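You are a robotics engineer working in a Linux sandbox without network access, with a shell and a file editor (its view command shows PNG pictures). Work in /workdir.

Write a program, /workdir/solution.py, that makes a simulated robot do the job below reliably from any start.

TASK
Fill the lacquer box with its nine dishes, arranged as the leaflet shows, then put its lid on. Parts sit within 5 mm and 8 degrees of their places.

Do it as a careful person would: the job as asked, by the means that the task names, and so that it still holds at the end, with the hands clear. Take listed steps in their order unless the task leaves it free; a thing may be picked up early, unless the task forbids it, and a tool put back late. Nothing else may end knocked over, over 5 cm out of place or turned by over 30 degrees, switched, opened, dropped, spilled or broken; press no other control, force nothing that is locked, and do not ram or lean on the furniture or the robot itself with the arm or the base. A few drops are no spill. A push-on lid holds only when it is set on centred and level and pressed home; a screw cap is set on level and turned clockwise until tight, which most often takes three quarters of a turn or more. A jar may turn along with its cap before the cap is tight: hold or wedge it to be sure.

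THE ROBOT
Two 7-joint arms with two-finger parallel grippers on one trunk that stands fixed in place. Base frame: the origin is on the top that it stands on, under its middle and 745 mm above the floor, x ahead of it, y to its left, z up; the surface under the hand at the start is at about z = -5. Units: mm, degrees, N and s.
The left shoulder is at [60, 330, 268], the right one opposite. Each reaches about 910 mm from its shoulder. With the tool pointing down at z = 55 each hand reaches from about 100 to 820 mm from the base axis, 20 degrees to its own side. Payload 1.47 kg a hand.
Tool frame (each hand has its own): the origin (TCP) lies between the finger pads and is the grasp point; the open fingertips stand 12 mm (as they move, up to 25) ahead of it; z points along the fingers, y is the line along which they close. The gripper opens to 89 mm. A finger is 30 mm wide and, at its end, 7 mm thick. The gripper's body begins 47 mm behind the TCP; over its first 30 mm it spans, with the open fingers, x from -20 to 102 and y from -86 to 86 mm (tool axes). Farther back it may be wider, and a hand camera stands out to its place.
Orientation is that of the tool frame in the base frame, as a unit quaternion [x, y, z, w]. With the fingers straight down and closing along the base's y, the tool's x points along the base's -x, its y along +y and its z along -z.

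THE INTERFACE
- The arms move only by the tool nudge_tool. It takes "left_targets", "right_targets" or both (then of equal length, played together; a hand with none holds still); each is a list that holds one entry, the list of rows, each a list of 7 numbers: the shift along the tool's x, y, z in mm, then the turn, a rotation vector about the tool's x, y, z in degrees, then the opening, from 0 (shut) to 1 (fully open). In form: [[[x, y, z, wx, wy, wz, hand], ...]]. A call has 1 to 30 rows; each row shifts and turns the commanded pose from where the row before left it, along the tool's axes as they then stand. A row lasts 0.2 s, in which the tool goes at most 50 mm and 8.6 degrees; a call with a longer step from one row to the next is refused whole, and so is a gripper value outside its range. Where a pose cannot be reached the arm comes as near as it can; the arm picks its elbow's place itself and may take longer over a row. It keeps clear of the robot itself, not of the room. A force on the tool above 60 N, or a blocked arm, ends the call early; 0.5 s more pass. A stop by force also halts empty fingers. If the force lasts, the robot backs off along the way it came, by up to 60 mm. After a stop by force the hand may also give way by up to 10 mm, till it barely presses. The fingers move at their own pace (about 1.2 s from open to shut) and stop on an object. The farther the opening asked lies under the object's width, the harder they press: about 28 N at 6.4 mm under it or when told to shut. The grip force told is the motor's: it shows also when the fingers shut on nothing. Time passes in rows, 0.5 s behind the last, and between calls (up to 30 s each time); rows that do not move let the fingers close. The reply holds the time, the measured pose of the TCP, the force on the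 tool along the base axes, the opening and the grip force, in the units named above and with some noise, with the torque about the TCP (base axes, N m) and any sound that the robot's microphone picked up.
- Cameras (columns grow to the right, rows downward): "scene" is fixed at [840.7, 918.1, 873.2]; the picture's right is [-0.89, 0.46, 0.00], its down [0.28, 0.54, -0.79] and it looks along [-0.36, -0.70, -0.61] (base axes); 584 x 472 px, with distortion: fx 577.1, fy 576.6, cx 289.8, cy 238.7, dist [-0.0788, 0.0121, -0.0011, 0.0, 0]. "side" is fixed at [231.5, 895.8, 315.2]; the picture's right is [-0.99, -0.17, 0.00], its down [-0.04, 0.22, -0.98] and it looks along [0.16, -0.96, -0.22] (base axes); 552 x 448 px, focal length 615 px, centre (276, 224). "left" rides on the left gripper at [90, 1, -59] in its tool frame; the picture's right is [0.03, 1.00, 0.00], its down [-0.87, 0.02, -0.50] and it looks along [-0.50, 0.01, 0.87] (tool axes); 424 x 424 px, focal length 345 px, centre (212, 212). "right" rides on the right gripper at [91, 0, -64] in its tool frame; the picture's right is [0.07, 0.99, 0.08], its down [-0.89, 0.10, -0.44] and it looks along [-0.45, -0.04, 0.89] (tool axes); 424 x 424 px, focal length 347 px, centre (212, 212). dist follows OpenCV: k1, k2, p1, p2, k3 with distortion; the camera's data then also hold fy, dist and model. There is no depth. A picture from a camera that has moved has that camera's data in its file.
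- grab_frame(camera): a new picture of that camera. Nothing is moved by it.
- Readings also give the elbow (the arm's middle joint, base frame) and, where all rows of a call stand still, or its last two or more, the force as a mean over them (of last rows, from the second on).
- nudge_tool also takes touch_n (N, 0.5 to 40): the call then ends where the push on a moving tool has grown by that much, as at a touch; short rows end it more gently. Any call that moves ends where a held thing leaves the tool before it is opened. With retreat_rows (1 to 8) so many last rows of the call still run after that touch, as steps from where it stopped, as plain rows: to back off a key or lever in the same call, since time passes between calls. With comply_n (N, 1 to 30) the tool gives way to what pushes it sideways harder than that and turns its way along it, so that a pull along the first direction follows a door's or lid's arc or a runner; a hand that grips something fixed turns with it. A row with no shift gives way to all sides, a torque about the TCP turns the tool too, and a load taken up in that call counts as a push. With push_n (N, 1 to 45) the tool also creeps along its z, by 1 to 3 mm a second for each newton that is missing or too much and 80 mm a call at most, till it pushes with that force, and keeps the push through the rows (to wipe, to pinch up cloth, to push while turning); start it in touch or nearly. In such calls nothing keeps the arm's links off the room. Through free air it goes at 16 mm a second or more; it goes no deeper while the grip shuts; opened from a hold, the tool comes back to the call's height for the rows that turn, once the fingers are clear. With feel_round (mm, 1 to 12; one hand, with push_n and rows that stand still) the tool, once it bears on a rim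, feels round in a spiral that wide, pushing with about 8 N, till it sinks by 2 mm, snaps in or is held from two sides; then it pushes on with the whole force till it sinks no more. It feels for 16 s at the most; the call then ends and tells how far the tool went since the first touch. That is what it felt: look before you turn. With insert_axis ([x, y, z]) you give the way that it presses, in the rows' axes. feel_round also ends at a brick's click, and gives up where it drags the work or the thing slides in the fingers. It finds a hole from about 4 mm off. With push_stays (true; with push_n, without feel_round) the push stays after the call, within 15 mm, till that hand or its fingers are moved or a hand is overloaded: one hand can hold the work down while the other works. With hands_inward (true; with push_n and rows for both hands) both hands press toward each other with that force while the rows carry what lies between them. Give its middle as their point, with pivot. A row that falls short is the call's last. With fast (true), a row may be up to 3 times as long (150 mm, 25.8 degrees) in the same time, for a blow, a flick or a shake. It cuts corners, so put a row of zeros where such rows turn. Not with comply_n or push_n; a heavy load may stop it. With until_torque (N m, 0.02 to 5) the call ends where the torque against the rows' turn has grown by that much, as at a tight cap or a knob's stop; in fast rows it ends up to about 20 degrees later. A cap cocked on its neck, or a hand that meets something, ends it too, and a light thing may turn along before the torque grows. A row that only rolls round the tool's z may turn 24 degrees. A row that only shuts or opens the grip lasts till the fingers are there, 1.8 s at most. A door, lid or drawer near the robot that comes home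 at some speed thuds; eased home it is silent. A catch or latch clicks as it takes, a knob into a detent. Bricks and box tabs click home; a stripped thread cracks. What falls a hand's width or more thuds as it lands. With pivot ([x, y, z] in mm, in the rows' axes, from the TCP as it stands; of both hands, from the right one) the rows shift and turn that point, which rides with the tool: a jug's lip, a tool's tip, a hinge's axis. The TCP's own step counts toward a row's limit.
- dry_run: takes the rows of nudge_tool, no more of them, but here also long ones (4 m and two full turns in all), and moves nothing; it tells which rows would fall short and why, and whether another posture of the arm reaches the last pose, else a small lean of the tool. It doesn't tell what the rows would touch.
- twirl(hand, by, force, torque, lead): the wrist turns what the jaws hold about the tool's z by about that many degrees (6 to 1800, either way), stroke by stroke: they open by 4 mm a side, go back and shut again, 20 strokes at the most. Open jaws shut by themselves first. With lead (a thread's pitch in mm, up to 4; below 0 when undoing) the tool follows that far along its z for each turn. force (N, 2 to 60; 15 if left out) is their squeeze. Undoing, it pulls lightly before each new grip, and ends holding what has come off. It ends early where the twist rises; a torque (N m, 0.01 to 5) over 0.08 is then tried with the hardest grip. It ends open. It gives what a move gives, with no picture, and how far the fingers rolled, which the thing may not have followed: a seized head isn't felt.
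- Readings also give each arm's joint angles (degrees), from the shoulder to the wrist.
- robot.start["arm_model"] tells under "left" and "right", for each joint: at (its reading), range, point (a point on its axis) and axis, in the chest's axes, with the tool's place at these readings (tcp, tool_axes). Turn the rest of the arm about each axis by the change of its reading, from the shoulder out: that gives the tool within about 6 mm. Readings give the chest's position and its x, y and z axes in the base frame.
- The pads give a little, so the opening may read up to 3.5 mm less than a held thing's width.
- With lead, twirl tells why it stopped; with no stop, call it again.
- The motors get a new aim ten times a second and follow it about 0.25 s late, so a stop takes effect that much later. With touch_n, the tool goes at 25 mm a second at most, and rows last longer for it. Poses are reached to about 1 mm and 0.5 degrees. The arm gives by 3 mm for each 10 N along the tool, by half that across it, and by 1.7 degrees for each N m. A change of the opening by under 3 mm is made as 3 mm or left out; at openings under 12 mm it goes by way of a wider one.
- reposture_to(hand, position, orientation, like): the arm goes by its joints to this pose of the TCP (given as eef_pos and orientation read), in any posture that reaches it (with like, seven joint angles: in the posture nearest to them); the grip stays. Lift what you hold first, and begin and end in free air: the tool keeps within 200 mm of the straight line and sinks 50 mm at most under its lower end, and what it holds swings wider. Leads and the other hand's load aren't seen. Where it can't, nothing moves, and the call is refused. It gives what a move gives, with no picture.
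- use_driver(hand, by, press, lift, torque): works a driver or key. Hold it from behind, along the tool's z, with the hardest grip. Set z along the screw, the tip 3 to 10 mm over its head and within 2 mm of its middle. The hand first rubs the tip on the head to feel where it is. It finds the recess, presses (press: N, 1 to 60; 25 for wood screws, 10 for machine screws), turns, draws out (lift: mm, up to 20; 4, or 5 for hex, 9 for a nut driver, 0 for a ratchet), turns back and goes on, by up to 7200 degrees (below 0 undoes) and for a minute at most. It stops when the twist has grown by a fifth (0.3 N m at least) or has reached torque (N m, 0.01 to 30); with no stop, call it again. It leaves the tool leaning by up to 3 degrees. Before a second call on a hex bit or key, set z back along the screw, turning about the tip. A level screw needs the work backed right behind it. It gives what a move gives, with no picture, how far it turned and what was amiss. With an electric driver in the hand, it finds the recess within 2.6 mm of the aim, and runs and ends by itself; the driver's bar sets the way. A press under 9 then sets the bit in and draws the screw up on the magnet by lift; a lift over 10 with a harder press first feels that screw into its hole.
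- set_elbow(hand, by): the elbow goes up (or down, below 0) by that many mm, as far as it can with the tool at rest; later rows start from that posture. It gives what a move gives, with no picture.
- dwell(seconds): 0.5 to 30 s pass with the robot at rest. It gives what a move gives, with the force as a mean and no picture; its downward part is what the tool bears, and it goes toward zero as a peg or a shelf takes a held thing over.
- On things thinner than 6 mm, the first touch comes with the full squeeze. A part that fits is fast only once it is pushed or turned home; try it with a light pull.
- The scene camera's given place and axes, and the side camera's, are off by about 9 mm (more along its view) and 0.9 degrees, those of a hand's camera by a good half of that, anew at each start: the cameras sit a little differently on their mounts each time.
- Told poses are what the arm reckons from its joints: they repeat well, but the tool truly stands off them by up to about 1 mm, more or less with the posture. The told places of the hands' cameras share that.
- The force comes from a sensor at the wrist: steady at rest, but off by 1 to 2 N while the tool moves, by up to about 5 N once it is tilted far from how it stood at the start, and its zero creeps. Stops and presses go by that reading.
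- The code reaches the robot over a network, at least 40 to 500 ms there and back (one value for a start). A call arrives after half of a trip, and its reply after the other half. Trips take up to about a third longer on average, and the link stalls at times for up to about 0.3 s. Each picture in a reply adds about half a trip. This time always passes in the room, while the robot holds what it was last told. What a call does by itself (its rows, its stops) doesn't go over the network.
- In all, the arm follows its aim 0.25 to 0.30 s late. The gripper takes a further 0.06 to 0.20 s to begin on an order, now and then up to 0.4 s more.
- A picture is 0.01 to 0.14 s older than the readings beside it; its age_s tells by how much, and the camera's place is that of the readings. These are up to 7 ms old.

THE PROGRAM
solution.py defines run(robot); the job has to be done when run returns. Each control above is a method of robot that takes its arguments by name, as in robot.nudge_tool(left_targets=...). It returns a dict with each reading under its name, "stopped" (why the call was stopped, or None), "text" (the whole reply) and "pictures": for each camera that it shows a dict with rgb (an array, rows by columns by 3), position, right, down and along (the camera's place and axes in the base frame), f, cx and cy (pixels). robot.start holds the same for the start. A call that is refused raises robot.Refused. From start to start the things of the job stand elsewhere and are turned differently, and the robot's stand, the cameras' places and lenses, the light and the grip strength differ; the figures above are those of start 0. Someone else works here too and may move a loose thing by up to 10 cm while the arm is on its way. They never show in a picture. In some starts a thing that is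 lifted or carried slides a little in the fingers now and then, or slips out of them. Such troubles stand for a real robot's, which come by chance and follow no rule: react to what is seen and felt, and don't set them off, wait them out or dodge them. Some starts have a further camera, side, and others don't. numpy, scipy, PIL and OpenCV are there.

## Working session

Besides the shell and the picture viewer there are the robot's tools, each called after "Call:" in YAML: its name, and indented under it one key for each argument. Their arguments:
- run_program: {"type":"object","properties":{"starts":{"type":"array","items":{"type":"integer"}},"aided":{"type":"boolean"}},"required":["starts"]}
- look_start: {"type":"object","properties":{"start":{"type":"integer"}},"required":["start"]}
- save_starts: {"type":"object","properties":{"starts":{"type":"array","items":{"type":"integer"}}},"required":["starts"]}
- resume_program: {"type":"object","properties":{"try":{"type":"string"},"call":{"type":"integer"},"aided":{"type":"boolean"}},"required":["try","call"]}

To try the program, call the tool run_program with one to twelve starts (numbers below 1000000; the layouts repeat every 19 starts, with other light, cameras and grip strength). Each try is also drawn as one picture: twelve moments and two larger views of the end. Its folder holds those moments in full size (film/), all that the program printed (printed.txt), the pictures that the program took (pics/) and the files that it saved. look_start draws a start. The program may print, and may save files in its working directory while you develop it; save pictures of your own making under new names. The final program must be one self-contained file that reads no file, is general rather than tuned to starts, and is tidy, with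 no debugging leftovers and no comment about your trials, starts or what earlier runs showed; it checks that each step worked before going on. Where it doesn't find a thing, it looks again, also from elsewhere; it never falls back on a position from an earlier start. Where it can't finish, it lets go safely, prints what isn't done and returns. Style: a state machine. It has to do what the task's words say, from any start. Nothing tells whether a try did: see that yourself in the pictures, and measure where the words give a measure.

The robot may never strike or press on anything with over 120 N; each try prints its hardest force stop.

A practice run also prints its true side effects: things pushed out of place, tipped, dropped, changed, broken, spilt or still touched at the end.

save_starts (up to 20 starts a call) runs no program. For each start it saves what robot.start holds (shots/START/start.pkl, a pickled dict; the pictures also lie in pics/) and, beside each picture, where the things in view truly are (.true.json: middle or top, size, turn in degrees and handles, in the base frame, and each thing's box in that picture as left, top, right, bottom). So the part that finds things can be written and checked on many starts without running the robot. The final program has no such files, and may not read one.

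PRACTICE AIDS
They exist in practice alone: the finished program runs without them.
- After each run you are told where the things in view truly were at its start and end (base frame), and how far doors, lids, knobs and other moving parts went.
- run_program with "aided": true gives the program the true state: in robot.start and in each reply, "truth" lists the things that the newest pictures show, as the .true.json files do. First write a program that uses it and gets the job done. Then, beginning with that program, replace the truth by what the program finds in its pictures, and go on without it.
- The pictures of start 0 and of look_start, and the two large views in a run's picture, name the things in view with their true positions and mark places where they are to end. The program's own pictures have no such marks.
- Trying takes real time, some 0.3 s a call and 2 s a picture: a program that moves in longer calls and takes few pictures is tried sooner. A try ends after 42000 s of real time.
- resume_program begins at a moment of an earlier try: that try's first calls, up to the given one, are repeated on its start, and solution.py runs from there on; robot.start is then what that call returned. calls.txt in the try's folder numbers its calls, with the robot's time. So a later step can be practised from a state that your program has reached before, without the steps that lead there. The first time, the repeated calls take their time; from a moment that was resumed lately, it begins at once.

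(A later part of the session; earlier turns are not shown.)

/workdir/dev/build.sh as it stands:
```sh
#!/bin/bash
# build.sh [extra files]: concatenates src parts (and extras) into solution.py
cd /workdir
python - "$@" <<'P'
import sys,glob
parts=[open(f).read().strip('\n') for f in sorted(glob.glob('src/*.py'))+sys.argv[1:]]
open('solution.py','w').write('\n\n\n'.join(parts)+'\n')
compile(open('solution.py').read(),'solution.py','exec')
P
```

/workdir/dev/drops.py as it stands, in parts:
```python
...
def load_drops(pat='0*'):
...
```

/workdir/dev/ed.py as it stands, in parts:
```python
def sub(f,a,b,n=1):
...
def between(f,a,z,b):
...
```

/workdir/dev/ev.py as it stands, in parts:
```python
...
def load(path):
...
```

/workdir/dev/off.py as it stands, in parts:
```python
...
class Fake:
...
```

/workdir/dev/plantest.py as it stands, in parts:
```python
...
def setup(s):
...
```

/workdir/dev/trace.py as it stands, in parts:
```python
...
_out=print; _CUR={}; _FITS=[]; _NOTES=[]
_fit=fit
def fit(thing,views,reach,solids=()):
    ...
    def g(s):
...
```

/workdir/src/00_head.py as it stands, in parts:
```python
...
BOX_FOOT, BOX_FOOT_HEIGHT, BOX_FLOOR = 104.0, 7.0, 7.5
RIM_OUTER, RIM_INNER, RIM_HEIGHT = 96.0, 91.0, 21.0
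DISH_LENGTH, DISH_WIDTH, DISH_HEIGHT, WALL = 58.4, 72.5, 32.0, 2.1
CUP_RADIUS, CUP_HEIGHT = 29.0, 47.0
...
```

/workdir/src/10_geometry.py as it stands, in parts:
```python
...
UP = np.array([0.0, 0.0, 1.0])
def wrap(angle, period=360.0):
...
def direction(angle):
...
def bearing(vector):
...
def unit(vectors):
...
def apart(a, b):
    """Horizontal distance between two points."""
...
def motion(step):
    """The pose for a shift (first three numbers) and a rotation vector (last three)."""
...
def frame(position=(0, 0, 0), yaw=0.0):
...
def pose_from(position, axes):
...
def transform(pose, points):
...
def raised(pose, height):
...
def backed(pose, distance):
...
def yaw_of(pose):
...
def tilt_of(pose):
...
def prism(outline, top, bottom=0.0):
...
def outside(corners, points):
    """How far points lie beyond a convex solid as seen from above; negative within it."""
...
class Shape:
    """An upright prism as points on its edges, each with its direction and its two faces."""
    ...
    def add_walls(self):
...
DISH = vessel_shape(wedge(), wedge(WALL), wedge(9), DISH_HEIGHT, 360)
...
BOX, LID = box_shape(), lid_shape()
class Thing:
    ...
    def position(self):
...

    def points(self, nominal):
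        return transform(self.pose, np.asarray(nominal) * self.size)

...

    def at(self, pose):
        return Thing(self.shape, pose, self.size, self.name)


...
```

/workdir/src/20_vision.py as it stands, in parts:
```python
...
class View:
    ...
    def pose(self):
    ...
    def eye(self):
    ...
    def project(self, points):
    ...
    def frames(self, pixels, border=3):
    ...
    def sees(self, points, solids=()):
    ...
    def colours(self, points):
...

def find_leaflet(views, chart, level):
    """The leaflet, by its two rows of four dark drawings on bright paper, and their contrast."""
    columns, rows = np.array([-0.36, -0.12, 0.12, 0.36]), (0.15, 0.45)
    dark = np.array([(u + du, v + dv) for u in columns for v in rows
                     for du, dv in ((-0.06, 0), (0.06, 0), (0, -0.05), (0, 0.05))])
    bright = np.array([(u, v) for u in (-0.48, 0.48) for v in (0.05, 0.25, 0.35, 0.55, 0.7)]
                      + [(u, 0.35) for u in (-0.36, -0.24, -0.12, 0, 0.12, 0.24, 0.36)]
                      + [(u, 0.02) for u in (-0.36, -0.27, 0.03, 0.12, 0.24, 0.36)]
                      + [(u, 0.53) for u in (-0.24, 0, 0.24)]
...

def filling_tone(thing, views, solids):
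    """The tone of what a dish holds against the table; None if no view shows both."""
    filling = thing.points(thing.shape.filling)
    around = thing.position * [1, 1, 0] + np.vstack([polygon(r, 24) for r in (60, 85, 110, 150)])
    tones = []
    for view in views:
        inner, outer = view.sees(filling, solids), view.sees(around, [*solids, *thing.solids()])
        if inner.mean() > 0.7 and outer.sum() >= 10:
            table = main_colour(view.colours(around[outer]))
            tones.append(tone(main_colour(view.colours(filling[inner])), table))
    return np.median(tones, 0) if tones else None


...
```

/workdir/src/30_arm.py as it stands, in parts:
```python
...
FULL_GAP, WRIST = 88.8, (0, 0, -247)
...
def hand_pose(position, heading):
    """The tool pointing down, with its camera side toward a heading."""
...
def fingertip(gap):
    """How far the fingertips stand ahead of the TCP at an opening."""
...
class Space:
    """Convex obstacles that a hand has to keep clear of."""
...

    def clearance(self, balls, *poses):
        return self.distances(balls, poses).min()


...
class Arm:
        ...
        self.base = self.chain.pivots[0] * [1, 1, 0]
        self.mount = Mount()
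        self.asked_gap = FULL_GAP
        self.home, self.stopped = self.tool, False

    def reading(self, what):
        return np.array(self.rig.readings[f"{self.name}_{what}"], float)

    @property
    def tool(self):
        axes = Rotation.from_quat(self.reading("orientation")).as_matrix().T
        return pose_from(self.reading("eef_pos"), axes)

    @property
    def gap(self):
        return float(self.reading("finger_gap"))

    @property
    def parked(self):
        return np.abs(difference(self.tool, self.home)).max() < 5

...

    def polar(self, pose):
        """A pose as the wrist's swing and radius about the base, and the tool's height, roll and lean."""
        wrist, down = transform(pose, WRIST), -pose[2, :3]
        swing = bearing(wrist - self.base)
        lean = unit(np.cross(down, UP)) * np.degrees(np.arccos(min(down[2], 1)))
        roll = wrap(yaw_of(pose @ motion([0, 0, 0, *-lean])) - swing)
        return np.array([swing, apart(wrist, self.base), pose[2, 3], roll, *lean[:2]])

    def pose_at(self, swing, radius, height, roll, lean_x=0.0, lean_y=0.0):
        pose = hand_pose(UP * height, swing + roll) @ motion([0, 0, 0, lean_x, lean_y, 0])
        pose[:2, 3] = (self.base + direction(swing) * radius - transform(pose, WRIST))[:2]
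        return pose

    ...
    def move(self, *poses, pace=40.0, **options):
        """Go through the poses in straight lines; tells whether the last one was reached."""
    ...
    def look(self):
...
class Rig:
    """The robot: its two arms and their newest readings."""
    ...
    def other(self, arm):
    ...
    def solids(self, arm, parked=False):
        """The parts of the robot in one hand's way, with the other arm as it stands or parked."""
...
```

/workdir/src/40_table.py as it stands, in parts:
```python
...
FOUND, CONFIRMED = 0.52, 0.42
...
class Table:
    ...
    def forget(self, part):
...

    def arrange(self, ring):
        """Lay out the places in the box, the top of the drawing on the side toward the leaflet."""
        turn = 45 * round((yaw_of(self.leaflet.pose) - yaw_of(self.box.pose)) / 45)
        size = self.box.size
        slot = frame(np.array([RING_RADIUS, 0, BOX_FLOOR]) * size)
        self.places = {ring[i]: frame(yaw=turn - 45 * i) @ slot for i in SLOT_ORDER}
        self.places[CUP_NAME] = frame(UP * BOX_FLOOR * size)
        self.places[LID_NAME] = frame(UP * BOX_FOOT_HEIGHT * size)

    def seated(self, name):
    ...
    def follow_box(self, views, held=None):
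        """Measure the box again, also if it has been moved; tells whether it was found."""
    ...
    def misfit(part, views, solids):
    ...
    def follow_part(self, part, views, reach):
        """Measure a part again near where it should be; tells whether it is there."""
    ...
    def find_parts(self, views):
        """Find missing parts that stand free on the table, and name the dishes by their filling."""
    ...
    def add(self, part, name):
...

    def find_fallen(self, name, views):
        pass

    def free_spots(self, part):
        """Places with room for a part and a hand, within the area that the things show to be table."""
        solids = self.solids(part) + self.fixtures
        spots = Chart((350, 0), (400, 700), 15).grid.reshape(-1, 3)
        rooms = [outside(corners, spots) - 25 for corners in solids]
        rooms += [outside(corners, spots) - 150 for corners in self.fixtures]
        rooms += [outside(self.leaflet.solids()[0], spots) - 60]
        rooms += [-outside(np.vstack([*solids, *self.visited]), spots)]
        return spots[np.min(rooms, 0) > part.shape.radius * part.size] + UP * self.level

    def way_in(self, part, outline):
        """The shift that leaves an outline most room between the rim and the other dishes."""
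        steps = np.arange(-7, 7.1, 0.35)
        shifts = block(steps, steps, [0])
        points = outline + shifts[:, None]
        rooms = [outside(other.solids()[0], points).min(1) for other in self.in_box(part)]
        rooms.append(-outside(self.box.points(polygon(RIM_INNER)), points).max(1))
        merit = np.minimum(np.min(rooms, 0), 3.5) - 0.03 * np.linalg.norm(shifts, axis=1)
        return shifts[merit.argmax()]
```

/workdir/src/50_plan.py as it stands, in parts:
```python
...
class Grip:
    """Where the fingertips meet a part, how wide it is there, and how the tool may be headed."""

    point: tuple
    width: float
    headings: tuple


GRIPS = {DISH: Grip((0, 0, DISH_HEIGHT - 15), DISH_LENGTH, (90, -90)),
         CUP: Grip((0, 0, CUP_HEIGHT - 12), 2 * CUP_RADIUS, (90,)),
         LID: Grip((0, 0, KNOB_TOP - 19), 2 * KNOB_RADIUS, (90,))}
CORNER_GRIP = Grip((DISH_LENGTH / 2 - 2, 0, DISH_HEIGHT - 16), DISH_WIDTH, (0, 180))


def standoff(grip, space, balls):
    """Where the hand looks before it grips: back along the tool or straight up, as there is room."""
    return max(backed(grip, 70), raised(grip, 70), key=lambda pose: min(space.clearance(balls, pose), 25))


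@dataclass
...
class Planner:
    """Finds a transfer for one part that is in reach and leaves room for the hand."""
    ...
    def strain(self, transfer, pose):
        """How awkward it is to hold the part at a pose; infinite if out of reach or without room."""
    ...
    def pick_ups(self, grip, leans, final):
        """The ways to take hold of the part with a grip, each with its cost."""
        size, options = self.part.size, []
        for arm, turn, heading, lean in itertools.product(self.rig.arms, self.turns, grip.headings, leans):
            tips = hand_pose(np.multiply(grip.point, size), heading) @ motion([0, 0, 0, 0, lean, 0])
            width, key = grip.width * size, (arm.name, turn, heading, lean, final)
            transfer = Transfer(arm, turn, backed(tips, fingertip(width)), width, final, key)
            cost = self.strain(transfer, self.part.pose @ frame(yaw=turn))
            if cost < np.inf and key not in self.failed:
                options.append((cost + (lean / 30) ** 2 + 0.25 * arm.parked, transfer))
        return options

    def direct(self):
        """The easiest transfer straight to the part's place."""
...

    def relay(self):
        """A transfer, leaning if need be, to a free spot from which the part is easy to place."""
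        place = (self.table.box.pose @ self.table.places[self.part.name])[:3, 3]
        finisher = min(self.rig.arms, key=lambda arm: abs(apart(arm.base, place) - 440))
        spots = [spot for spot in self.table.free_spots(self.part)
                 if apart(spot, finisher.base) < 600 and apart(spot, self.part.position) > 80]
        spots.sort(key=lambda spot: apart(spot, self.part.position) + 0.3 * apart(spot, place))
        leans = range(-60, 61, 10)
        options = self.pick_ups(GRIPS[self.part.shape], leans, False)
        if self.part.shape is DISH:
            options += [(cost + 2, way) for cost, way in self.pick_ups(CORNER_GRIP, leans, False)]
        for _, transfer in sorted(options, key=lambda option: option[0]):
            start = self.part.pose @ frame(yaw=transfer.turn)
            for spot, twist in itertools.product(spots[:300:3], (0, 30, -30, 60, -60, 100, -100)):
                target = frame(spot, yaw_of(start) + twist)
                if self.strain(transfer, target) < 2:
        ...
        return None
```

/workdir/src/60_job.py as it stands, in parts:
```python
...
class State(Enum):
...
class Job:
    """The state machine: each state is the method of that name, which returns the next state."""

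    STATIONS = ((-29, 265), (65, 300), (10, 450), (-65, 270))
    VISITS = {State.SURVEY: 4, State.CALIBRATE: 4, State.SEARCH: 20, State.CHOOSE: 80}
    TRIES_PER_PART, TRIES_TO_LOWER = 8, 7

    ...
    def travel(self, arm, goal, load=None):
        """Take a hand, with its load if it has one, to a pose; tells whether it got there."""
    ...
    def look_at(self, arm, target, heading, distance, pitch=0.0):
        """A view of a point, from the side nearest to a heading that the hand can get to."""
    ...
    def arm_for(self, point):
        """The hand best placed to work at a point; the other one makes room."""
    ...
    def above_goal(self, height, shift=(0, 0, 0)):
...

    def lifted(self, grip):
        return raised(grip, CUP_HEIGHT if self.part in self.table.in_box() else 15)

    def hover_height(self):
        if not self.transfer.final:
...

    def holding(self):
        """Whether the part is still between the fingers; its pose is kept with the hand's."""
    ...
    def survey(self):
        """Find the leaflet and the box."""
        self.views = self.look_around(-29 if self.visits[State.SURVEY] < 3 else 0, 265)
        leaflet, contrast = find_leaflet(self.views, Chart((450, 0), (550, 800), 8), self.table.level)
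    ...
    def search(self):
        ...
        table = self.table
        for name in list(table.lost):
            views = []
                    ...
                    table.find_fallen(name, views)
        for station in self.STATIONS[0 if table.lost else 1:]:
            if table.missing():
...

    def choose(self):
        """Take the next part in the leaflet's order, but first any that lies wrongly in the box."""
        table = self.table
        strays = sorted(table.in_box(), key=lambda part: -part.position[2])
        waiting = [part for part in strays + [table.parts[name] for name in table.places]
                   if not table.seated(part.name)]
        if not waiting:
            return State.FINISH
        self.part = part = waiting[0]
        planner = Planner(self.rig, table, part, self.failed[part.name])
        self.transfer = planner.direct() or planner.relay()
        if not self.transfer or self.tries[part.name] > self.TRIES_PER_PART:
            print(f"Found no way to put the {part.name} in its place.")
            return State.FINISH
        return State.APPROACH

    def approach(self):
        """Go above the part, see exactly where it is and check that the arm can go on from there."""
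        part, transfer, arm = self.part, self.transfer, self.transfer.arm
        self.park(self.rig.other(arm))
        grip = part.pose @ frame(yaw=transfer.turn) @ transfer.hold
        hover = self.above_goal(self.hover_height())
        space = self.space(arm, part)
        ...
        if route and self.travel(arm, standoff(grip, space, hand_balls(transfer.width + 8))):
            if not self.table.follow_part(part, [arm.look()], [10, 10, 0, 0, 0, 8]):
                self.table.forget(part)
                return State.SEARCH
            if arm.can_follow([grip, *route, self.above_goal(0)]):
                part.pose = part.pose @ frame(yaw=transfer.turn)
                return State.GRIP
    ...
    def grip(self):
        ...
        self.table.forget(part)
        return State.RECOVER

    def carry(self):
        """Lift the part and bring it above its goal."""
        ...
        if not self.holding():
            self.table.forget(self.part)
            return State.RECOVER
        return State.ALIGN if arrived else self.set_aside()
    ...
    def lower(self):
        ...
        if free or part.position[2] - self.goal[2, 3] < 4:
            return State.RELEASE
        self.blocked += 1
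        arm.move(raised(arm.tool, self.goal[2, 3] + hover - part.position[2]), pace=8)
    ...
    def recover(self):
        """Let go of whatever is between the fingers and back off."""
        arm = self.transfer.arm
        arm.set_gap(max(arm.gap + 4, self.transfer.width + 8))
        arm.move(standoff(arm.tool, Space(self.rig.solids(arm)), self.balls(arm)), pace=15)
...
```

```bash
cd /workdir/dev && python - <<'P'
from off import *
import glob
for r in sorted(glob.glob('/workdir/runs/02*/log.pkl'))+sorted(glob.glob('/workdir/shots/*/start.pkl')):
    s=pickle.load(open(r,'rb')); s=s[0][2] if isinstance(s,list) else s; rig=Rig(Fake(s))
    np.set_printoptions(precision=0)
    print(r.split('/')[-2],*[f"{a.polar(a.tool)[:4].astype(int)} {a.reading('joint angles').astype(int)}" for a in rig.arms])
print(rig.arms[0].chain.low,rig.arms[0].chain.high,rig.arms[0].chain.sense,rig.arms[1].chain.sense)
P
python calls.py 020_start68 1 14 | cut -c1-220; python calls.py 020_start72 1 8 | cut -c1-220
```

```text
020_start57 [ -13  341  310 -165] [  68  -38  -40  127  -23   83 -142] [ 36 400 336 143] [  47  -15   -8  114   -2   80 -141]
020_start58 [ -13  337  281 -166] [  68  -40  -42  132  -25   80 -141] [ 30 452 264 149] [  27   -4    3  115    0   68 -150]
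020_start62 [ -17  366  299 -162] [  70  -31  -41  126  -20   79 -142] [ 22 395 265 157] [  66  -20  -38  126  -13   70 -146]
020_start63 [ -28  335  327 -151] [  63  -32  -26  126  -13   83 -137] [ 37 405 309 142] [  44  -14   -6  118   -1   75 -141]
020_start65 [ -30  450  282 -149] [  34   -5   -4  113    0   71 -149] [ 15 348 270 164] [  63  -33  -39  133  -21   75 -145]
020_start66 [ -32  365  336 -147] [  44  -22   -9  120   -3   81 -144] [ 19 378 311 160] [  65  -25  -37  122  -15   79 -145]
020_start67 [ -27  433  289 -152] [  46   -9  -18  116   -3   72 -150] [ 24 410 278 155] [  66  -16  -37  122  -10   71 -146]
020_start68 [ -22  399  284 -157] [  50  -16  -24  123   -7   72 -150] [   0  446  275 -179] [  89  -36  -72  113  -34   80 -152]
020_start69 [ -40  531  256 -139] [  28   11   14   98   -2   70 -137] [ -16  438  288 -162] [-65 -11  44 115   8  72 156]
020_start71 [ -16  398  244 -163] [  76  -25  -52  128  -21   69 -145] [ 20 381 267 159] [  65  -24  -39  128  -16   71 -145]
020_start72 [  3 395 258 176] [  85  -56  -63  123  -47   90 -142] [ 42 445 326 137] [  37   -6    4  108    0   78 -138]
020_start73 [ -32  367  303 -147] [  58  -23  -21  125   -8   76 -139] [  3 352 283 176] [  77  -50  -52  128  -37   88 -140]
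0 [ -11  327  298 -168] [  45  -33  -25  132  -14   78 -153] [ 30 455 278 149] [  26   -4    4  113    0   70 -149]
1 [ -17  362  292 -162] [  70  -32  -41  127  -21   78 -142] [ 29 448 237 150] [  26   -4    3  120    0   64 -150]
10 [ -25  418  296 -154] [  47  -12  -20  117   -4   73 -150] [ 20 384 265 159] [  65  -23  -39  128  -15   71 -145]
11 [ -26  426  269 -153] [  38   -9  -10  120   -2   69 -151] [ 30 351 328 149] [  60  -27  -22  124  -10   81 -138]
12 [ -39  526  233 -139] [  27   10   13  103   -2   66 -138] [ -19  404  236 -160] [-64 -17  41 128  12  64 150]
13 [ -25  417  294 -154] [  47  -12  -20  118   -4   73 -150] [ 11 399 279 168] [  89  -39  -60  122  -33   81 -138]
14 [ -18  371  318 -161] [  56  -25  -30  122  -12   79 -149] [ 19 373 318 160] [  89  -40  -51  120  -30   87 -132]
15 [  -5  336  270 -175] [  41  -32  -29  135  -16   74 -159] [ 41 438 302 138] [  34   -8    6  113    0   74 -139]
16 [ -29  450  262 -150] [  34   -4   -4  116    0   68 -149] [ 13 335 279 166] [  62  -37  -38  133  -22   78 -145]
17 [ 20 420 284 159] [-62 -14  38 119   9  72 152] [ 28 589 259 151] [   5   25   30   81  -12   76 -143]
18 [ -41  441  332 -138] [  37   -7    3  107    0   79 -138] [  1 393 244 178] [  80  -43  -63  127  -38   79 -145]
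19 [ -11  325  304 -168] [  67  -42  -39  130  -26   85 -141] [ 29 450 272 150] [  27   -5    2  115    0   69 -150]
2 [ 18 360 284 161] [-60 -28  34 129  16  75 146] [ 45 562 232 134] [  40   17    5   93   -1   68 -133]
3 [ -36  402  306 -143] [  48  -15  -10  119   -2   75 -140] [ 20 384 254 159] [  66  -23  -39  129  -15   69 -145]
4 [ -27  435  242 -152] [  41   -7  -13  122   -1   64 -150] [ 13 342 301 165] [  63  -35  -37  129  -21   81 -145]
5 [ -29  338  334 -150] [  63  -31  -25  124  -13   83 -137] [ 24 410 241 155] [  67  -15  -39  127  -10   65 -146]
6 [ -18  370  324 -161] [  71  -29  -40  121  -19   82 -143] [ 35 391 297 144] [  50  -17  -12  122   -3   74 -140]
7 [ 27 342 251 152] [-48 -27  18 137   8  68 144] [ 29 587 266 150] [   4   25   33   80  -14   77 -141]
8 [ -26  479  278 -153] [  21    0    4  108    0   71 -153] [ 18 371 313 161] [  89  -40  -51  121  -30   86 -132]
9 [ -26  423  289 -153] [  47  -11  -19  118   -3   72 -150] [  8 481 236 171] [ 110  -39  -83  110  -40   78 -141]
[-175. -116. -175.   -3. -175.  -95. -175.] [175. 118. 175. 181. 175. 178. 175.] -1.0 1.0
1 nudge l 10 [292. 202. 430.] [  49.  -38.  -11.  115.   -7.  102. -135.] g 88.8 [ 0. -0.  0.] 
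2 nudge r 13 [ 472. -294.  303.] [ 148. -105.  -26.  108.  -87.  155. -176.] g 88.8 [-0.  0.  1.]  joint 7 at its end (1 is at the shoulder)
3 set_e r 0 [ 472. -294.  303.] [ 148. -105.  -26.  108.  -86.  155. -175.] g 88.8 [-0.  0.  0.] 
4 dry_run right hand would fall short: row ..16 (row 2: joint 7 at its end (1 is at the shoulder); short by 6.0 mm and 7.0 degrees; another posture of the arm reaches the last pose)
5 dry_run right hand would fall short: row ..16 (row 2: joint 7 at its end (1 is at the shoulder); short by 9.0 mm and 7.0 degrees; another posture of the arm reaches the last pose)
6 dry_run right hand would fall short: row ..16 (row 3: the arm would meet the robot's body; short by 9.0 mm and 0.0 degrees; another posture of the arm reaches the last pose)
7 dry_run right hand would fall short: row ..16 (row 3: the arm would meet the robot's body; short by 9.0 mm and 0.0 degrees; another posture of the arm reaches the last pose)
8 dry_run right hand would fall short: row ..16 (row 3: the arm would meet the robot's body; short by 9.0 mm and 0.0 degrees; another posture of the arm reaches the last pose)
9 dry_run right hand would fall short: row ..16 (row 3: the arm would meet the robot's body; short by 18.0 mm and 0.0 degrees; another posture of the arm reaches the last pose)
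10 dry_run right hand would fall short: row ..16 (row 3: the arm would meet the robot's body; short by 9.0 mm and 0.0 degrees; another posture of the arm reaches the last pose)
11 dry_run right hand would fall short: row ..16 (row 3: the arm would meet the robot's body; short by 9.0 mm and 0.0 degrees; another posture of the arm reaches the last pose)
12 dry_run right hand would fall short: row ..16 (row 3: the arm would meet the robot's body; short by 20.0 mm and 0.0 degrees; another posture of the arm reaches the last pose)
13 dry_run right hand would fall short: row ..16 (row 3: the arm would meet the robot's body; short by 20.0 mm and 0.0 degrees; another posture of the arm reaches the last pose)
1 nudge l 13 [429. 309. 293.] [ 144. -109.  -25.  116.  -77.  156. -176.] g 88.9 [-0. -0. -0.]  the arm would meet the robot's body
2 set_e l 0 [429. 308. 293.] [ 144. -109.  -25.  116.  -77.  156. -175.] g 88.9 [ 0.  0. -0.] 
3 dry_run left hand would fall short: row ..16 (row 2: the arm would meet the robot's body; short by 6.0 mm and 7.0 degrees; another posture of the arm reaches the last pose)
4 dry_run left hand would fall short: row ..16 (row 4: the arm would meet the robot's body; short by 5.0 mm and 7.0 degrees; another posture of the arm reaches the last pose)
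5 dry_run left hand would fall short: row ..16 (row 4: the arm would meet the robot's body; short by 10.0 mm and 0.0 degrees; another posture of the arm reaches the last pose)
6 dry_run left hand would fall short: row ..16 (row 5: the arm would meet the robot's body; short by 25.0 mm and 0.0 degrees; another posture of the arm reaches the last pose)
7 dry_run left hand would fall short: row ..16 (row 5: the arm would meet the robot's body; short by 25.0 mm and 0.0 degrees; another posture of the arm reaches the last pose)
```

```bash
cd /workdir/dev && python -c "import cv2;print(cv2.__version__,cv2.createLineSegmentDetector())" && python - <<'P'
from ed import *
between('arm','    def polar(self, pose):','    def pose_at(','''    def polar(self, pose):
        """A pose as the wrist's swing and radius about the base, and height, roll and lean."""
        wrist, down = transform(pose, WRIST), -pose[2, :3]
        swing = bearing(wrist - self.base)
        lean = unit(np.cross(down, UP)) * np.degrees(np.arccos(min(down[2], 1)))
        roll = yaw_of(pose @ motion([0, 0, 0, *-lean])) - swing
        # Near half a turn only the last joint tells which way the wrist is wound at present.
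        wound = -self.chain.sense * self.reading("joint angles")[6] * np.allclose(pose, self.tool)
        roll = wound + wrap(roll - wound)
        return np.array([swing, apart(wrist, self.base), pose[2, 3], roll, *lean[:2]])

''')
sub('job','''        """Find the leaflet and the box."""
''','''        """Find the leaflet, the wall and the box."""
        for arm in self.rig.arms:
            arm.move(raised(arm.tool, max(330 - arm.tool[2, 3], 0)))
''')
sub('vis','''def find_leaflet(views, chart, level):''','''def line_distances(view, bins):
    """For each direction, how far each pixel lies from a straight edge that runs that way."""
    layers = np.ones((bins, *view.rgb.shape[:2]), np.uint8)
    for channel in cv2.split((16 * np.sqrt(view.rgb)).astype(np.uint8)):
        lines = cv2.createLineSegmentDetector(quant=1.0).detect(channel)[0]
        for a, b in [] if lines is None else lines.reshape(-1, 2, 2):
            if apart(a, b) > 14:
                for index in int(bearing(b - a) % 180 * bins / 180) + np.arange(-1, 2):
                    cv2.line(layers[index % bins], a.round().astype(int), b.round().astype(int), 0)
    return np.array([cv2.distanceTransform(layer, cv2.DIST_L2, 3) for layer in layers])


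class TumbleSearch:
    """Finds a thing in any posture near a spot, by trying many poses against straight edges."""

    BINS = 18

    def __init__(self, thing, views):
        self.thing, self.views = thing, views
        self.distances = [line_distances(view, self.BINS) for view in views]
        sketch = Shape(thing.shape.outline, thing.shape.height, 0, thing.shape.radius / 2.5)
        sketch.add_walls()
        self.middle = UP * thing.shape.height / 2 * thing.size
        self.points, self.edges = sketch.edges[:, 0] * thing.size - self.middle, sketch.edges
        self.chance = np.random.default_rng(0)

    def scores(self, places, turns, tolerance):
        """The share of the visible edges that lie within a tolerance of a line, for each pose."""
        points = self.points @ turns.transpose(0, 2, 1) + places[:, None]
        ahead = points + self.edges[:, 1] @ turns.transpose(0, 2, 1)
        total = 0.0
        for view, distances in zip(self.views, self.distances):
            sight = np.einsum("ni,nij->nj", view.eye - places, turns)
            facing = [sight @ face.T > (self.points * face).sum(1) for face in
                      (self.edges[:, 2], self.edges[:, 3])]
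            pixels = view.project(points)
            seen = (facing[0] | facing[1]) & view.frames(pixels)
            index = (bearing((view.project(ahead) - pixels)[seen].T) + 180) * self.BINS / 180
            column, row = (pixels[seen] + 0.5).astype(int).T
            scale = np.linalg.norm(view.eye - self.thing.position) / view.focal[0] / tolerance
            met = np.zeros(seen.shape)
            met[seen] = np.exp(-(distances[index.astype(int) % self.BINS, row, column] * scale) ** 2)
            total += met.sum(1) / (seen.sum(1) + 4)
        return total / len(self.views)

    def scatter(self, levels, count):
        """Poses as they may come of a fall: upright, aslant or on the side, at one of the levels."""
        chance, shape = self.chance, self.thing.shape
        sides = self.edges[np.abs(self.edges[:, 3, 2]) < 0.5, 3]
        tipped = chance.random((count, 1)) < (0.35 if shape is not LID else 0)
        tilts = 90 * np.cross(UP, chance.choice(sides, count)) * tipped
        tilts += chance.normal(0, [20, 20, 0], (count, 3)) * (chance.random((count, 1)) < 0.7)
        turns = (Rotation.from_rotvec(UP * chance.uniform(0, 360, (count, 1)), degrees=True)
                 * Rotation.from_rotvec(tilts, degrees=True)).as_matrix()
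        places = chance.normal(self.thing.position, 48, (count, 3))
        places[:, 2] = chance.choice(levels, count) - (turns[:, 2] @ self.points.T).min(1)
        return places, turns

    def guesses(self, levels, solids):
        """The likeliest poses that keep out of the solids, best first."""
        batches = [self.scatter(levels, 5000) for _ in range(30)]
        scores = np.concatenate([self.scores(*batch, 7.0) for batch in batches])
        places, turns = map(np.concatenate, zip(*batches))
        space = Space(solids)
        for count, spread in zip(np.geomspace(3000, 150, 12).astype(int), np.geomspace(4, 1.2, 12)):
            kept = np.argsort(-scores)[:count]
            places, turns, scores = places[kept], turns[kept], np.full(count, -np.inf)
            for step in [0] + [spread] * 8:
                twists = self.chance.normal(0, 1.3 * step / self.thing.shape.radius, (count, 3))
                moved = self.chance.normal(places, step)
                turned = Rotation.from_rotvec(twists).as_matrix() @ turns
                merit = self.scores(moved, turned, 1.5 * spread) * (space.room(moved) > 5)
                better = merit > scores
                places[better], turns[better], scores[better] = moved[better], turned[better], merit[better]
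        while scores.max() > 0:
            best = scores.argmax()
            guess = self.thing.at(pose_from(places[best], turns[best].T) @ frame(-self.middle))
            guess.quality = scores[best]
            yield guess
            alike = np.abs(turns[:, :, 2] @ turns[best, :, 2]) > 0.95
            scores[alike & (np.linalg.norm(places - places[best], axis=1) < 9)] = 0


def find_leaflet(views, chart, level):''')
sub('arm','''    def clearance(self, balls, *poses):''','''    def room(self, points):
        return np.min([(points @ hull[:, :3].T + hull[:, 3]).max(-1) for hull in self.hulls], 0)

    def clearance(self, balls, *poses):''')
P
cat > t.py <<'P'
from drops import *
D=[d for d in load_drops() if not (d[0].startswith('49.') and d[0]>'49.1')]; ims=[]
for tag,t,nm,V,T in D:
    t0=time.time(); p=t.lost[nm]; k=p.size
    G=list(itertools.islice(TumbleSearch(p,V).guesses(t.level+np.array([1,7,7,22,41])*k,t.solids(t.box)),8)); t1=time.time()
    F=[off._fit(g,V,[3,3,3,5,5,5],t.solids(t.box)) for g in G]
    err=lambda g:np.linalg.norm(g.points(UP*g.shape.height/2)-T['centre'])
    print(tag,len(V),nm[:4],T['tilt'],f'{t1-t0:.1f}s {time.time()-t1:.1f}s',' | '.join(f'{g.quality:.2f} {f.quality:.2f} t{tilt_of(f.pose):.0f} e{err(f):.0f}' for g,f in list(zip(G,F))[:5]))
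P
python t.py
```

```text
4.12.0 < cv2.LineSegmentDetector 0x7f8d35358c10>
47.0 3 apri 0 4.6s 0.6s 0.45 0.69 t2 e2 | 0.45 0.32 t25 e118 | 0.44 0.32 t29 e107 | 0.43 0.52 t22 e4 | 0.41 0.18 t81 e80
47.1 3 gink 90 4.5s 0.6s 0.63 0.76 t90 e2 | 0.45 0.65 t90 e7 | 0.45 0.54 t90 e17 | 0.42 0.34 t12 e13 | 0.41 0.37 t30 e11
47.2 3 berr 30 4.4s 0.5s 0.62 0.85 t29 e3 | 0.54 0.66 t34 e10 | 0.46 0.70 t28 e5 | 0.45 0.59 t19 e10 | 0.45 0.46 t11 e30
48.0 3 berr 0 4.4s 0.6s 0.50 0.77 t3 e1 | 0.48 0.78 t7 e4 | 0.42 0.63 t22 e8 | 0.42 0.52 t14 e22 | 0.42 0.65 t16 e6
48.1 3 waln 90 4.5s 0.5s 0.70 0.75 t90 e2 | 0.46 0.53 t90 e12 | 0.44 0.75 t90 e2 | 0.43 0.30 t36 e137 | 0.42 0.33 t20 e139
48.2 3 rice 0 4.3s 0.5s 0.43 0.61 t19 e3 | 0.42 0.69 t11 e3 | 0.41 0.21 t23 e79 | 0.40 0.67 t6 e4 | 0.39 0.59 t18 e10
49.0 3 gink 90 4.4s 0.6s 0.53 0.58 t90 e0 | 0.49 0.45 t90 e8 | 0.44 0.30 t30 e106 | 0.40 0.41 t27 e110 | 0.38 0.29 t36 e108
49.1 3 gink 90 4.4s 0.5s 0.57 0.67 t91 e1 | 0.46 0.52 t91 e8 | 0.39 0.67 t91 e2 | 0.39 0.46 t89 e16 | 0.39 0.49 t90 e13
50.0 3 poll 0 4.3s 0.6s 0.50 0.62 t3 e5 | 0.47 0.61 t4 e5 | 0.45 0.62 t3 e5 | 0.45 0.37 t22 e4 | 0.40 0.63 t2 e5
52.0 3 berr 0 4.5s 0.5s 0.52 0.76 t1 e3 | 0.46 0.63 t10 e6 | 0.46 0.64 t8 e10 | 0.42 0.58 t17 e5 | 0.42 0.52 t16 e9
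65.0 2 sesa 15 3.1s 0.3s 0.62 0.71 t16 e1 | 0.57 0.66 t15 e2 | 0.55 0.58 t23 e9 | 0.55 0.53 t20 e13 | 0.55 0.58 t34 e5
65.1 3 sesa 15 4.2s 0.3s 0.59 0.73 t15 e1 | 0.58 0.76 t16 e1 | 0.54 0.64 t32 e6 | 0.52 0.76 t15 e1
```

```bash
cd /workdir/dev && python - <<'P'
from ed import *
sub('vis','''def filling_tone(thing, views, solids):''','''def filling_grain(thing, views, solids):
    """How uneven a vessel's open face looks, from the view that faces it best; None if none does."""
    filling = thing.points(thing.shape.filling)
    view = max(views, key=lambda view: thing.facing(view.eye) * view.sees(filling, solids).mean())
    filling = filling[view.sees(filling, solids)]
    if thing.facing(view.eye) < 0.2 or len(filling) < 40:
        return None
    here, *beside = (np.log(view.colours(filling + shift).mean(1) + 20)
                     for shift in (0, *(4 * thing.pose[:3, :2].T)))
    return np.median(np.abs(beside - here).max(0))


def filling_tone(thing, views, solids):''')
sub('geo','''    def at(self, pose):''','''    def facing(self, eye):
        return unit(eye - self.position) @ self.pose[:3, 2]

    def at(self, pose):''')
P
cat > t.py <<'P'
from drops import *
D=[d for d in load_drops() if not (d[0].startswith('49.') and d[0]>'49.1')]; ims=[]
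for tag,t,nm,V,T in D:
    t0=time.time(); p=t.lost[nm]; k=p.size
    G=list(itertools.islice(TumbleSearch(p,V).guesses(t.level+np.array([1,7,7,22,41])*k,t.solids(t.box)),8)); t1=time.time()
    f=max([off._fit(g,V,[3,3,3,5,5,5],t.solids(t.box)) for g in G],key=lambda f:f.quality)
    g=f.at(f.pose@motion([0,0,f.shape.height*k,180,0,0]))
    print(tag,nm[:4],T['tilt'],[[(round(x.facing(v.eye),2),round(float(filling_grain(x,[v],t.solids(t.box)) or 0),3)) for v in V if x.facing(v.eye)>0.1] for x in (f,g)])
P
python t.py | sed 's/np.float64//g'
```

```text
47.0 apri 0 [[((0.88), 0.266), ((0.98), 0.268), ((0.93), 0.232)], []]
47.1 gink 90 [[((0.34), 0.09), ((0.13), 0.0), ((0.54), 0.143)], []]
47.2 berr 30 [[((0.73), 0.244), ((0.76), 0.217), ((0.96), 0.172)], []]
48.0 berr 0 [[((0.89), 0.223), ((1.0), 0.227), ((0.88), 0.251)], []]
48.1 waln 90 [[((0.3), 0.061), ((0.11), 0.0), ((0.52), 0.083)], []]
48.2 rice 0 [[((0.88), 0.217), ((0.93), 0.216), ((0.98), 0.225)], []]
49.0 gink 90 [[((0.35), 0.058), ((0.44), 0.067)], [((0.13), 0.0)]]
49.1 gink 90 [[((0.34), 0.216)], [((0.11), 0.0), ((0.33), 0.059)]]
50.0 poll 0 [[((0.93), 0.173), ((0.91), 0.201), ((0.99), 0.151)], []]
52.0 berr 0 [[((0.97), 0.15), ((0.96), 0.169), ((0.88), 0.169)], []]
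65.0 sesa 15 [[((0.85), 0.49), ((0.97), 0.546)], []]
65.1 sesa 15 [[((0.84), 0.478), ((0.95), 0.548), ((0.94), 0.486)], []]
```

```bash
cd /workdir/dev && python - <<'P'
from ed import *
between('table','    def find_fallen(','    def free_spots(','''    def find_fallen(self, name, views):
        """Find a part that lies in the box, aslant or on its side, near where it was lost."""
        part, solids = self.lost[name], self.solids()
        levels = self.level + part.size * np.array([0, BOX_FLOOR, RIM_HEIGHT, BOX_FLOOR + DISH_HEIGHT])
        taken = self.leaflet.solids() if part.shape is LID else self.solids(self.box)
        found = []
        for guess in itertools.islice(TumbleSearch(part, views).guesses(levels, taken), 8):
            seen = fit(guess, views, [3, 3, 3, 5, 5, 5], solids)
            level = levels[np.abs(levels - seen.position[2]).argmin()]
            if tilt_of(seen.pose) < 12:
                guess = seen.at(frame([*seen.position[:2], level], yaw_of(seen.pose)))
                upright = fit(guess, views, [5, 5, 0, 0, 0, 4], solids)
                seen = upright if upright.quality > seen.quality - 0.05 else seen
            if seen.quality > FOUND and (seen.tipped or self.misfit(seen, views, solids) < 0.55):
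                found.append(seen)
        if not found:
            return
        best = max(found, key=lambda seen: seen.quality)
        if best.tipped:
            ways = best, best.at(best.pose @ motion([0, 0, best.shape.height * best.size, 180, 0, 0]))
            grains = [filling_grain(way, views, solids) for way in ways]
            if None in grains:
                return
            best = ways[np.argmax(grains)]
        self.add(best, name)

''')
sub('geo','''    def points(self, nominal):''','''    @property
    def tipped(self):
        return tilt_of(self.pose) > 55

    def points(self, nominal):''')
sub('table','''    def arrange(self, ring):''','''    def gap(self, part, other):
        """The room between two things as seen from above; negative if they overlap."""
        solid = other.points(prism(other.shape.foot, other.shape.height))
        return outside(solid, part.points(part.shape.edges[:, 0])).min()

    def arrange(self, ring):''')
between('plan','    def relay(self):',None,'''    def to_free_spot(self, options, lean=np.eye(4)):
        """The cheapest pick-up that can take the part to a free spot from which it is easy to place."""
        part = self.part
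        place = (self.table.box.pose @ self.table.places[part.name])[:3, 3]
        finisher = min(self.rig.arms, key=lambda arm: abs(apart(arm.base, place) - 440))
        spots = [spot for spot in self.table.free_spots(part)
                 if apart(spot, finisher.base) < 600 and apart(spot, part.position) > 80]
        spots.sort(key=lambda spot: apart(spot, part.position) + 0.3 * apart(spot, place))
        lean = raised(lean, -part.at(lean).solids()[0][:, 2].min())
        for _, transfer in sorted(options, key=lambda option: option[0]):
            start = part.pose @ frame(yaw=transfer.turn) @ transfer.hold
            yaw = yaw_of(start) - yaw_of(lean @ transfer.hold)
            for spot, twist in itertools.product(spots[:300:3], (0, 30, -30, 60, -60, 100, -100)):
                target = frame(spot, yaw + twist) @ lean
                if self.strain(transfer, target) < 2:
                    return replace(transfer, target=target)
        return None

    def relay(self):
        """A transfer to a free spot, if need be with a leaning hand or a less secure grip."""
        if self.part.tipped:
            return self.righting()
        grip, leans = GRIPS[self.part.shape], range(-60, 61, 10)
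        grips = [(0, grip), (3, replace(grip, point=(0, 0, grip.point[2] + 6)))]
        grips += [(2, CORNER_GRIP)] if self.part.shape is DISH else []
        return self.to_free_spot([(cost + extra, transfer) for extra, grip in grips
                                  for cost, transfer in self.pick_ups(grip, leans, False)])

    def righting(self):
        """A transfer that takes a tipped part by top and bottom and leans it till it falls upright."""
        part = self.part
        upward = bearing(part.pose[2, :3])
        tips = direction(upward) * ((part.shape.outline @ direction(upward)).max() - 24)
        grip = Grip((*tips[:2], part.shape.height / 2), part.shape.height, (90, -90), upward)
        lean = motion([0, 0, 0, 0, -35, 0]) @ frame(yaw=-upward)
        options = self.pick_ups(grip, range(-30, 31, 15), False)
        return self.to_free_spot([option for option in options if not option[1].turn], lean)
''')
sub('plan','''    """Where the fingertips meet a part, how wide it is there, and how the tool may be headed."""

    point: tuple
    width: float
    headings: tuple
''','''    """Where the fingertips meet a part, how wide it is there, and how the tool may be headed.

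    The tool comes from the part's top, or else from the side that lies at the given bearing.
    """

    point: tuple
    width: float
    headings: tuple
    side: float = None

    def hold(self, size, heading, lean):
        """The tool's pose in the part's axes."""
        tips = frame(np.multiply(self.point, size))
        if self.side is not None:
            tips = tips @ frame(yaw=self.side) @ motion([0, 0, 0, 0, 90, 0])
        tips = tips @ hand_pose((0, 0, 0), heading) @ motion([0, 0, 0, 0, lean, 0])
        return backed(tips, fingertip(self.width * size))
''')
sub('plan','''            tips = hand_pose(np.multiply(grip.point, size), heading) @ motion([0, 0, 0, 0, lean, 0])
''','')
sub('plan','backed(tips, fingertip(width)), width','grip.hold(size, heading, lean), width')
between('job','    def lifted(self','    def hover_height','''    def lifted(self, grip):
        return raised(grip, CUP_HEIGHT if self.table.gap(self.part, self.table.box) < 0 else 15)

''')
between('job','''        for name in list(table.lost):''','''        for station in self.STATIONS''','''        for name, part in list(table.lost.items()):
            spot, views = part.position * [1, 1, 0], []
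            for turn, pitch in ((0, 8), (60, -8), (150, -8), (-70, -8), (-150, -12), (0, -12)):
                if name not in table.lost:
                    break
                arm = self.arm_for(spot)
                views += self.look_at(arm, spot, bearing(spot - arm.base) + turn, 330, pitch)
                if views and apart(spot, table.box.position) < 200:
                    table.follow_box(views)
                table.find_parts(views)
                if name in table.lost and len(views) > 2:
                    table.find_fallen(name, views)
''')
between('job','    def choose(self','    def approach(','''    def choose(self):
        """Take the next part in the leaflet's order, but first clear away what is in its way."""
        table = self.table
        waiting = [table.parts[name] for name in table.places if not table.seated(name)]
        if not waiting:
            return State.FINISH
        strays = [part for part in waiting if table.gap(part, table.box) < 5 - 10 * (part.shape is LID)]
        first = max(strays, key=lambda part: part.position[2], default=waiting[0])
        beside = [part for part in table.parts.values() if part is not first
                  and LID not in (part.shape, first.shape) and table.gap(part, first) < 30]
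        for part in [first, *sorted(beside, key=lambda part: table.gap(part, first))]:
            if self.tries[part.name] > self.TRIES_PER_PART:
                break
            planner = Planner(self.rig, table, part, self.failed[part.name])
            transfer = (part is waiting[0] and not part.tipped and planner.direct()) or planner.relay()
            if transfer:
                self.part, self.transfer = part, transfer
                return State.APPROACH
        print(f"Found no way to put the {first.name} in its place.")
        return State.FINISH

''')
sub('job','''            if not self.table.follow_part(part, [arm.look()], [10, 10, 0, 0, 0, 8]):''','''            level = tilt_of(part.pose) < 1 and part.position[2] < self.table.level + 12
            reach = [10, 10, 0, 0, 0, 8] if level else [4, 4, 4, 5, 5, 5]
            if not self.table.follow_part(part, [arm.look()], reach):''')
sub('job','''        self.table.forget(part)
        return State.RECOVER

    def carry''','''        return State.RECOVER

    def carry''')
sub('job','''            self.table.forget(self.part)
''','')
sub('job','''            self.table.forget(part)
            return State.RECOVER''','''            return State.RECOVER''',0)
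sub('job','''            return State.RELEASE
''','''            return State.RELEASE if tilt_of(self.goal) < 10 else State.RECOVER
''')
sub('job','''        """Let go of whatever is between the fingers and back off."""
        arm = self.transfer.arm
''','''        """Let go of whatever is between the fingers and back off; the part has to be found anew."""
        arm = self.transfer.arm
        self.table.forget(self.part)
''')
sub('job','State.SEARCH: 20, State.CHOOSE: 80','State.SEARCH: 40, State.CHOOSE: 100')
sub('job','TRIES_TO_LOWER = 8, 7','TRIES_TO_LOWER = 14, 7')
P
cat > t.py <<'P'
from drops import *
D=[d for d in load_drops(sys.argv[1] if sys.argv[1:] else '0*') if not (d[0].startswith('49.') and d[0]>'49.1')]; ims=[]
import plantest
for tag,t,nm,V,T in D:
    t0=time.time(); off._find_fallen(t,nm,V); f=t.parts.get(nm); t1=time.time(); x=''
    if f:
        j=plantest.setup(int(float(tag))%19)
        for a in j.rig.arms: a.home=a.pose_at(60*a.side,260,330,-90*a.side)
        P=Planner(j.rig,t,f,set()); tr=(not f.tipped and P.direct()) or P.relay()
        x=f"{f.quality:.2f} t{tilt_of(f.pose):.0f} e{f.points(UP*f.shape.height/2)-T['centre']} {tr and tr.key} {time.time()-t1:.1f}s"
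    print(tag,len(V),nm[:4],T['tilt'],f'{t1-t0:.1f}s',x)
P
python t.py; python plantest.py
```

```text
47.0 3 apri 0 4.9s 0.67 t0 e[ 0.54  0.86 -3.19] ('right', 0, 90, 0, True) 0.0s
47.1 3 gink 90 4.8s 
47.2 3 berr 30 4.8s 0.85 t29 e[ 0.48  0.61 -2.83] ('left', 0, -90, 0, True) 0.0s
48.0 3 berr 0 5.4s 0.83 t0 e[-0.93  0.31  1.14] ('left', 0, -90, 0, True) 0.1s
48.1 3 waln 90 4.8s 
48.2 3 rice 0 4.8s 0.73 t0 e[-0.3   0.33  0.87] ('left', 0, 90, 10, False) 0.3s
49.0 3 gink 90 4.7s 
49.1 3 gink 90 4.8s 0.00 t91 e[ 0.44  0.2  -1.58] ('right', 0, 90, 0, False) 0.1s
50.0 3 poll 0 4.9s 0.65 t4 e[-0.49  0.07 -5.03] ('right', 0, 0, 0, False) 0.3s
52.0 3 berr 0 5.1s 0.76 t0 e[-0.37 -1.11 -0.06] ('right', 0, 0, 0, False) 0.3s
65.0 2 sesa 15 3.2s 0.74 t15 e[-0.11  0.63  0.6 ] ('right', 0, 90, 0, True) 0.1s
65.1 3 sesa 15 4.3s 0.77 t15 e[-0.17  0.7   0.41] ('right', 0, 90, 0, True) 0.0s
0 True ber:l20 wal:r-20
1 True pol:r30 pin:l-20
2 True pol:l-20 ses:l-20 apr:l-10C wal:l40C
3 True ses:l10 ber:l-30 ric:r-20
4 True juj:r-20
5 True pin:r-20
6 True apr:r-10
7 True gin:r-20 ber:r-10 ric:r10 juj:r-10
8 True apr:l-10 juj:l50
9 True ric:r-20
10 True 
11 True pol:r-20 gin:r-30
12 True pol:r-10
13 True 
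14 True ses:l-20
15 True pin:l-10
16 True ric:r-20 pin:l-10
17 True ber:l10 juj:r-20
18 True ric:r-20
```

```bash
cd /workdir/dev && cat > exp6.py <<'P'
# practice only: let parts go over the box on purpose, to try the recovery
_carry=Job.carry; _G=set(); _R={}
def _c(s):
    rng=_R.setdefault('r',np.random.default_rng(int(s.table.box.size*1e5)))
    if not s.transfer.final or s.part.name in _G: return _carry(s)
    _G.add(s.part.name)
    if s.part.shape is DISH and rng.random()<0.45: return _carry(s)
    arm=s.transfer.arm; arm.move(s.lifted(arm.tool),pace=8)
    d=direction(rng.uniform(0,360)); r=rng.uniform(0,100)
    g=s.above_goal(s.hover_height(),d*r)@frame(yaw=rng.uniform(-.4,.4)*r)
    if s.travel(arm,frame(d*25)@g,s.part):
        arm.asked_gap=s.transfer.width+12; arm.move(frame(-d*25)@g,pace=20)
    s.holding(); _out(f'0 0s DROP {s.part.name}')
    return State.RECOVER
Job.carry=_c
P
./build.sh dev/trace.py dev/exp6.py dev/hooks.py
```

```text
(no output)
```

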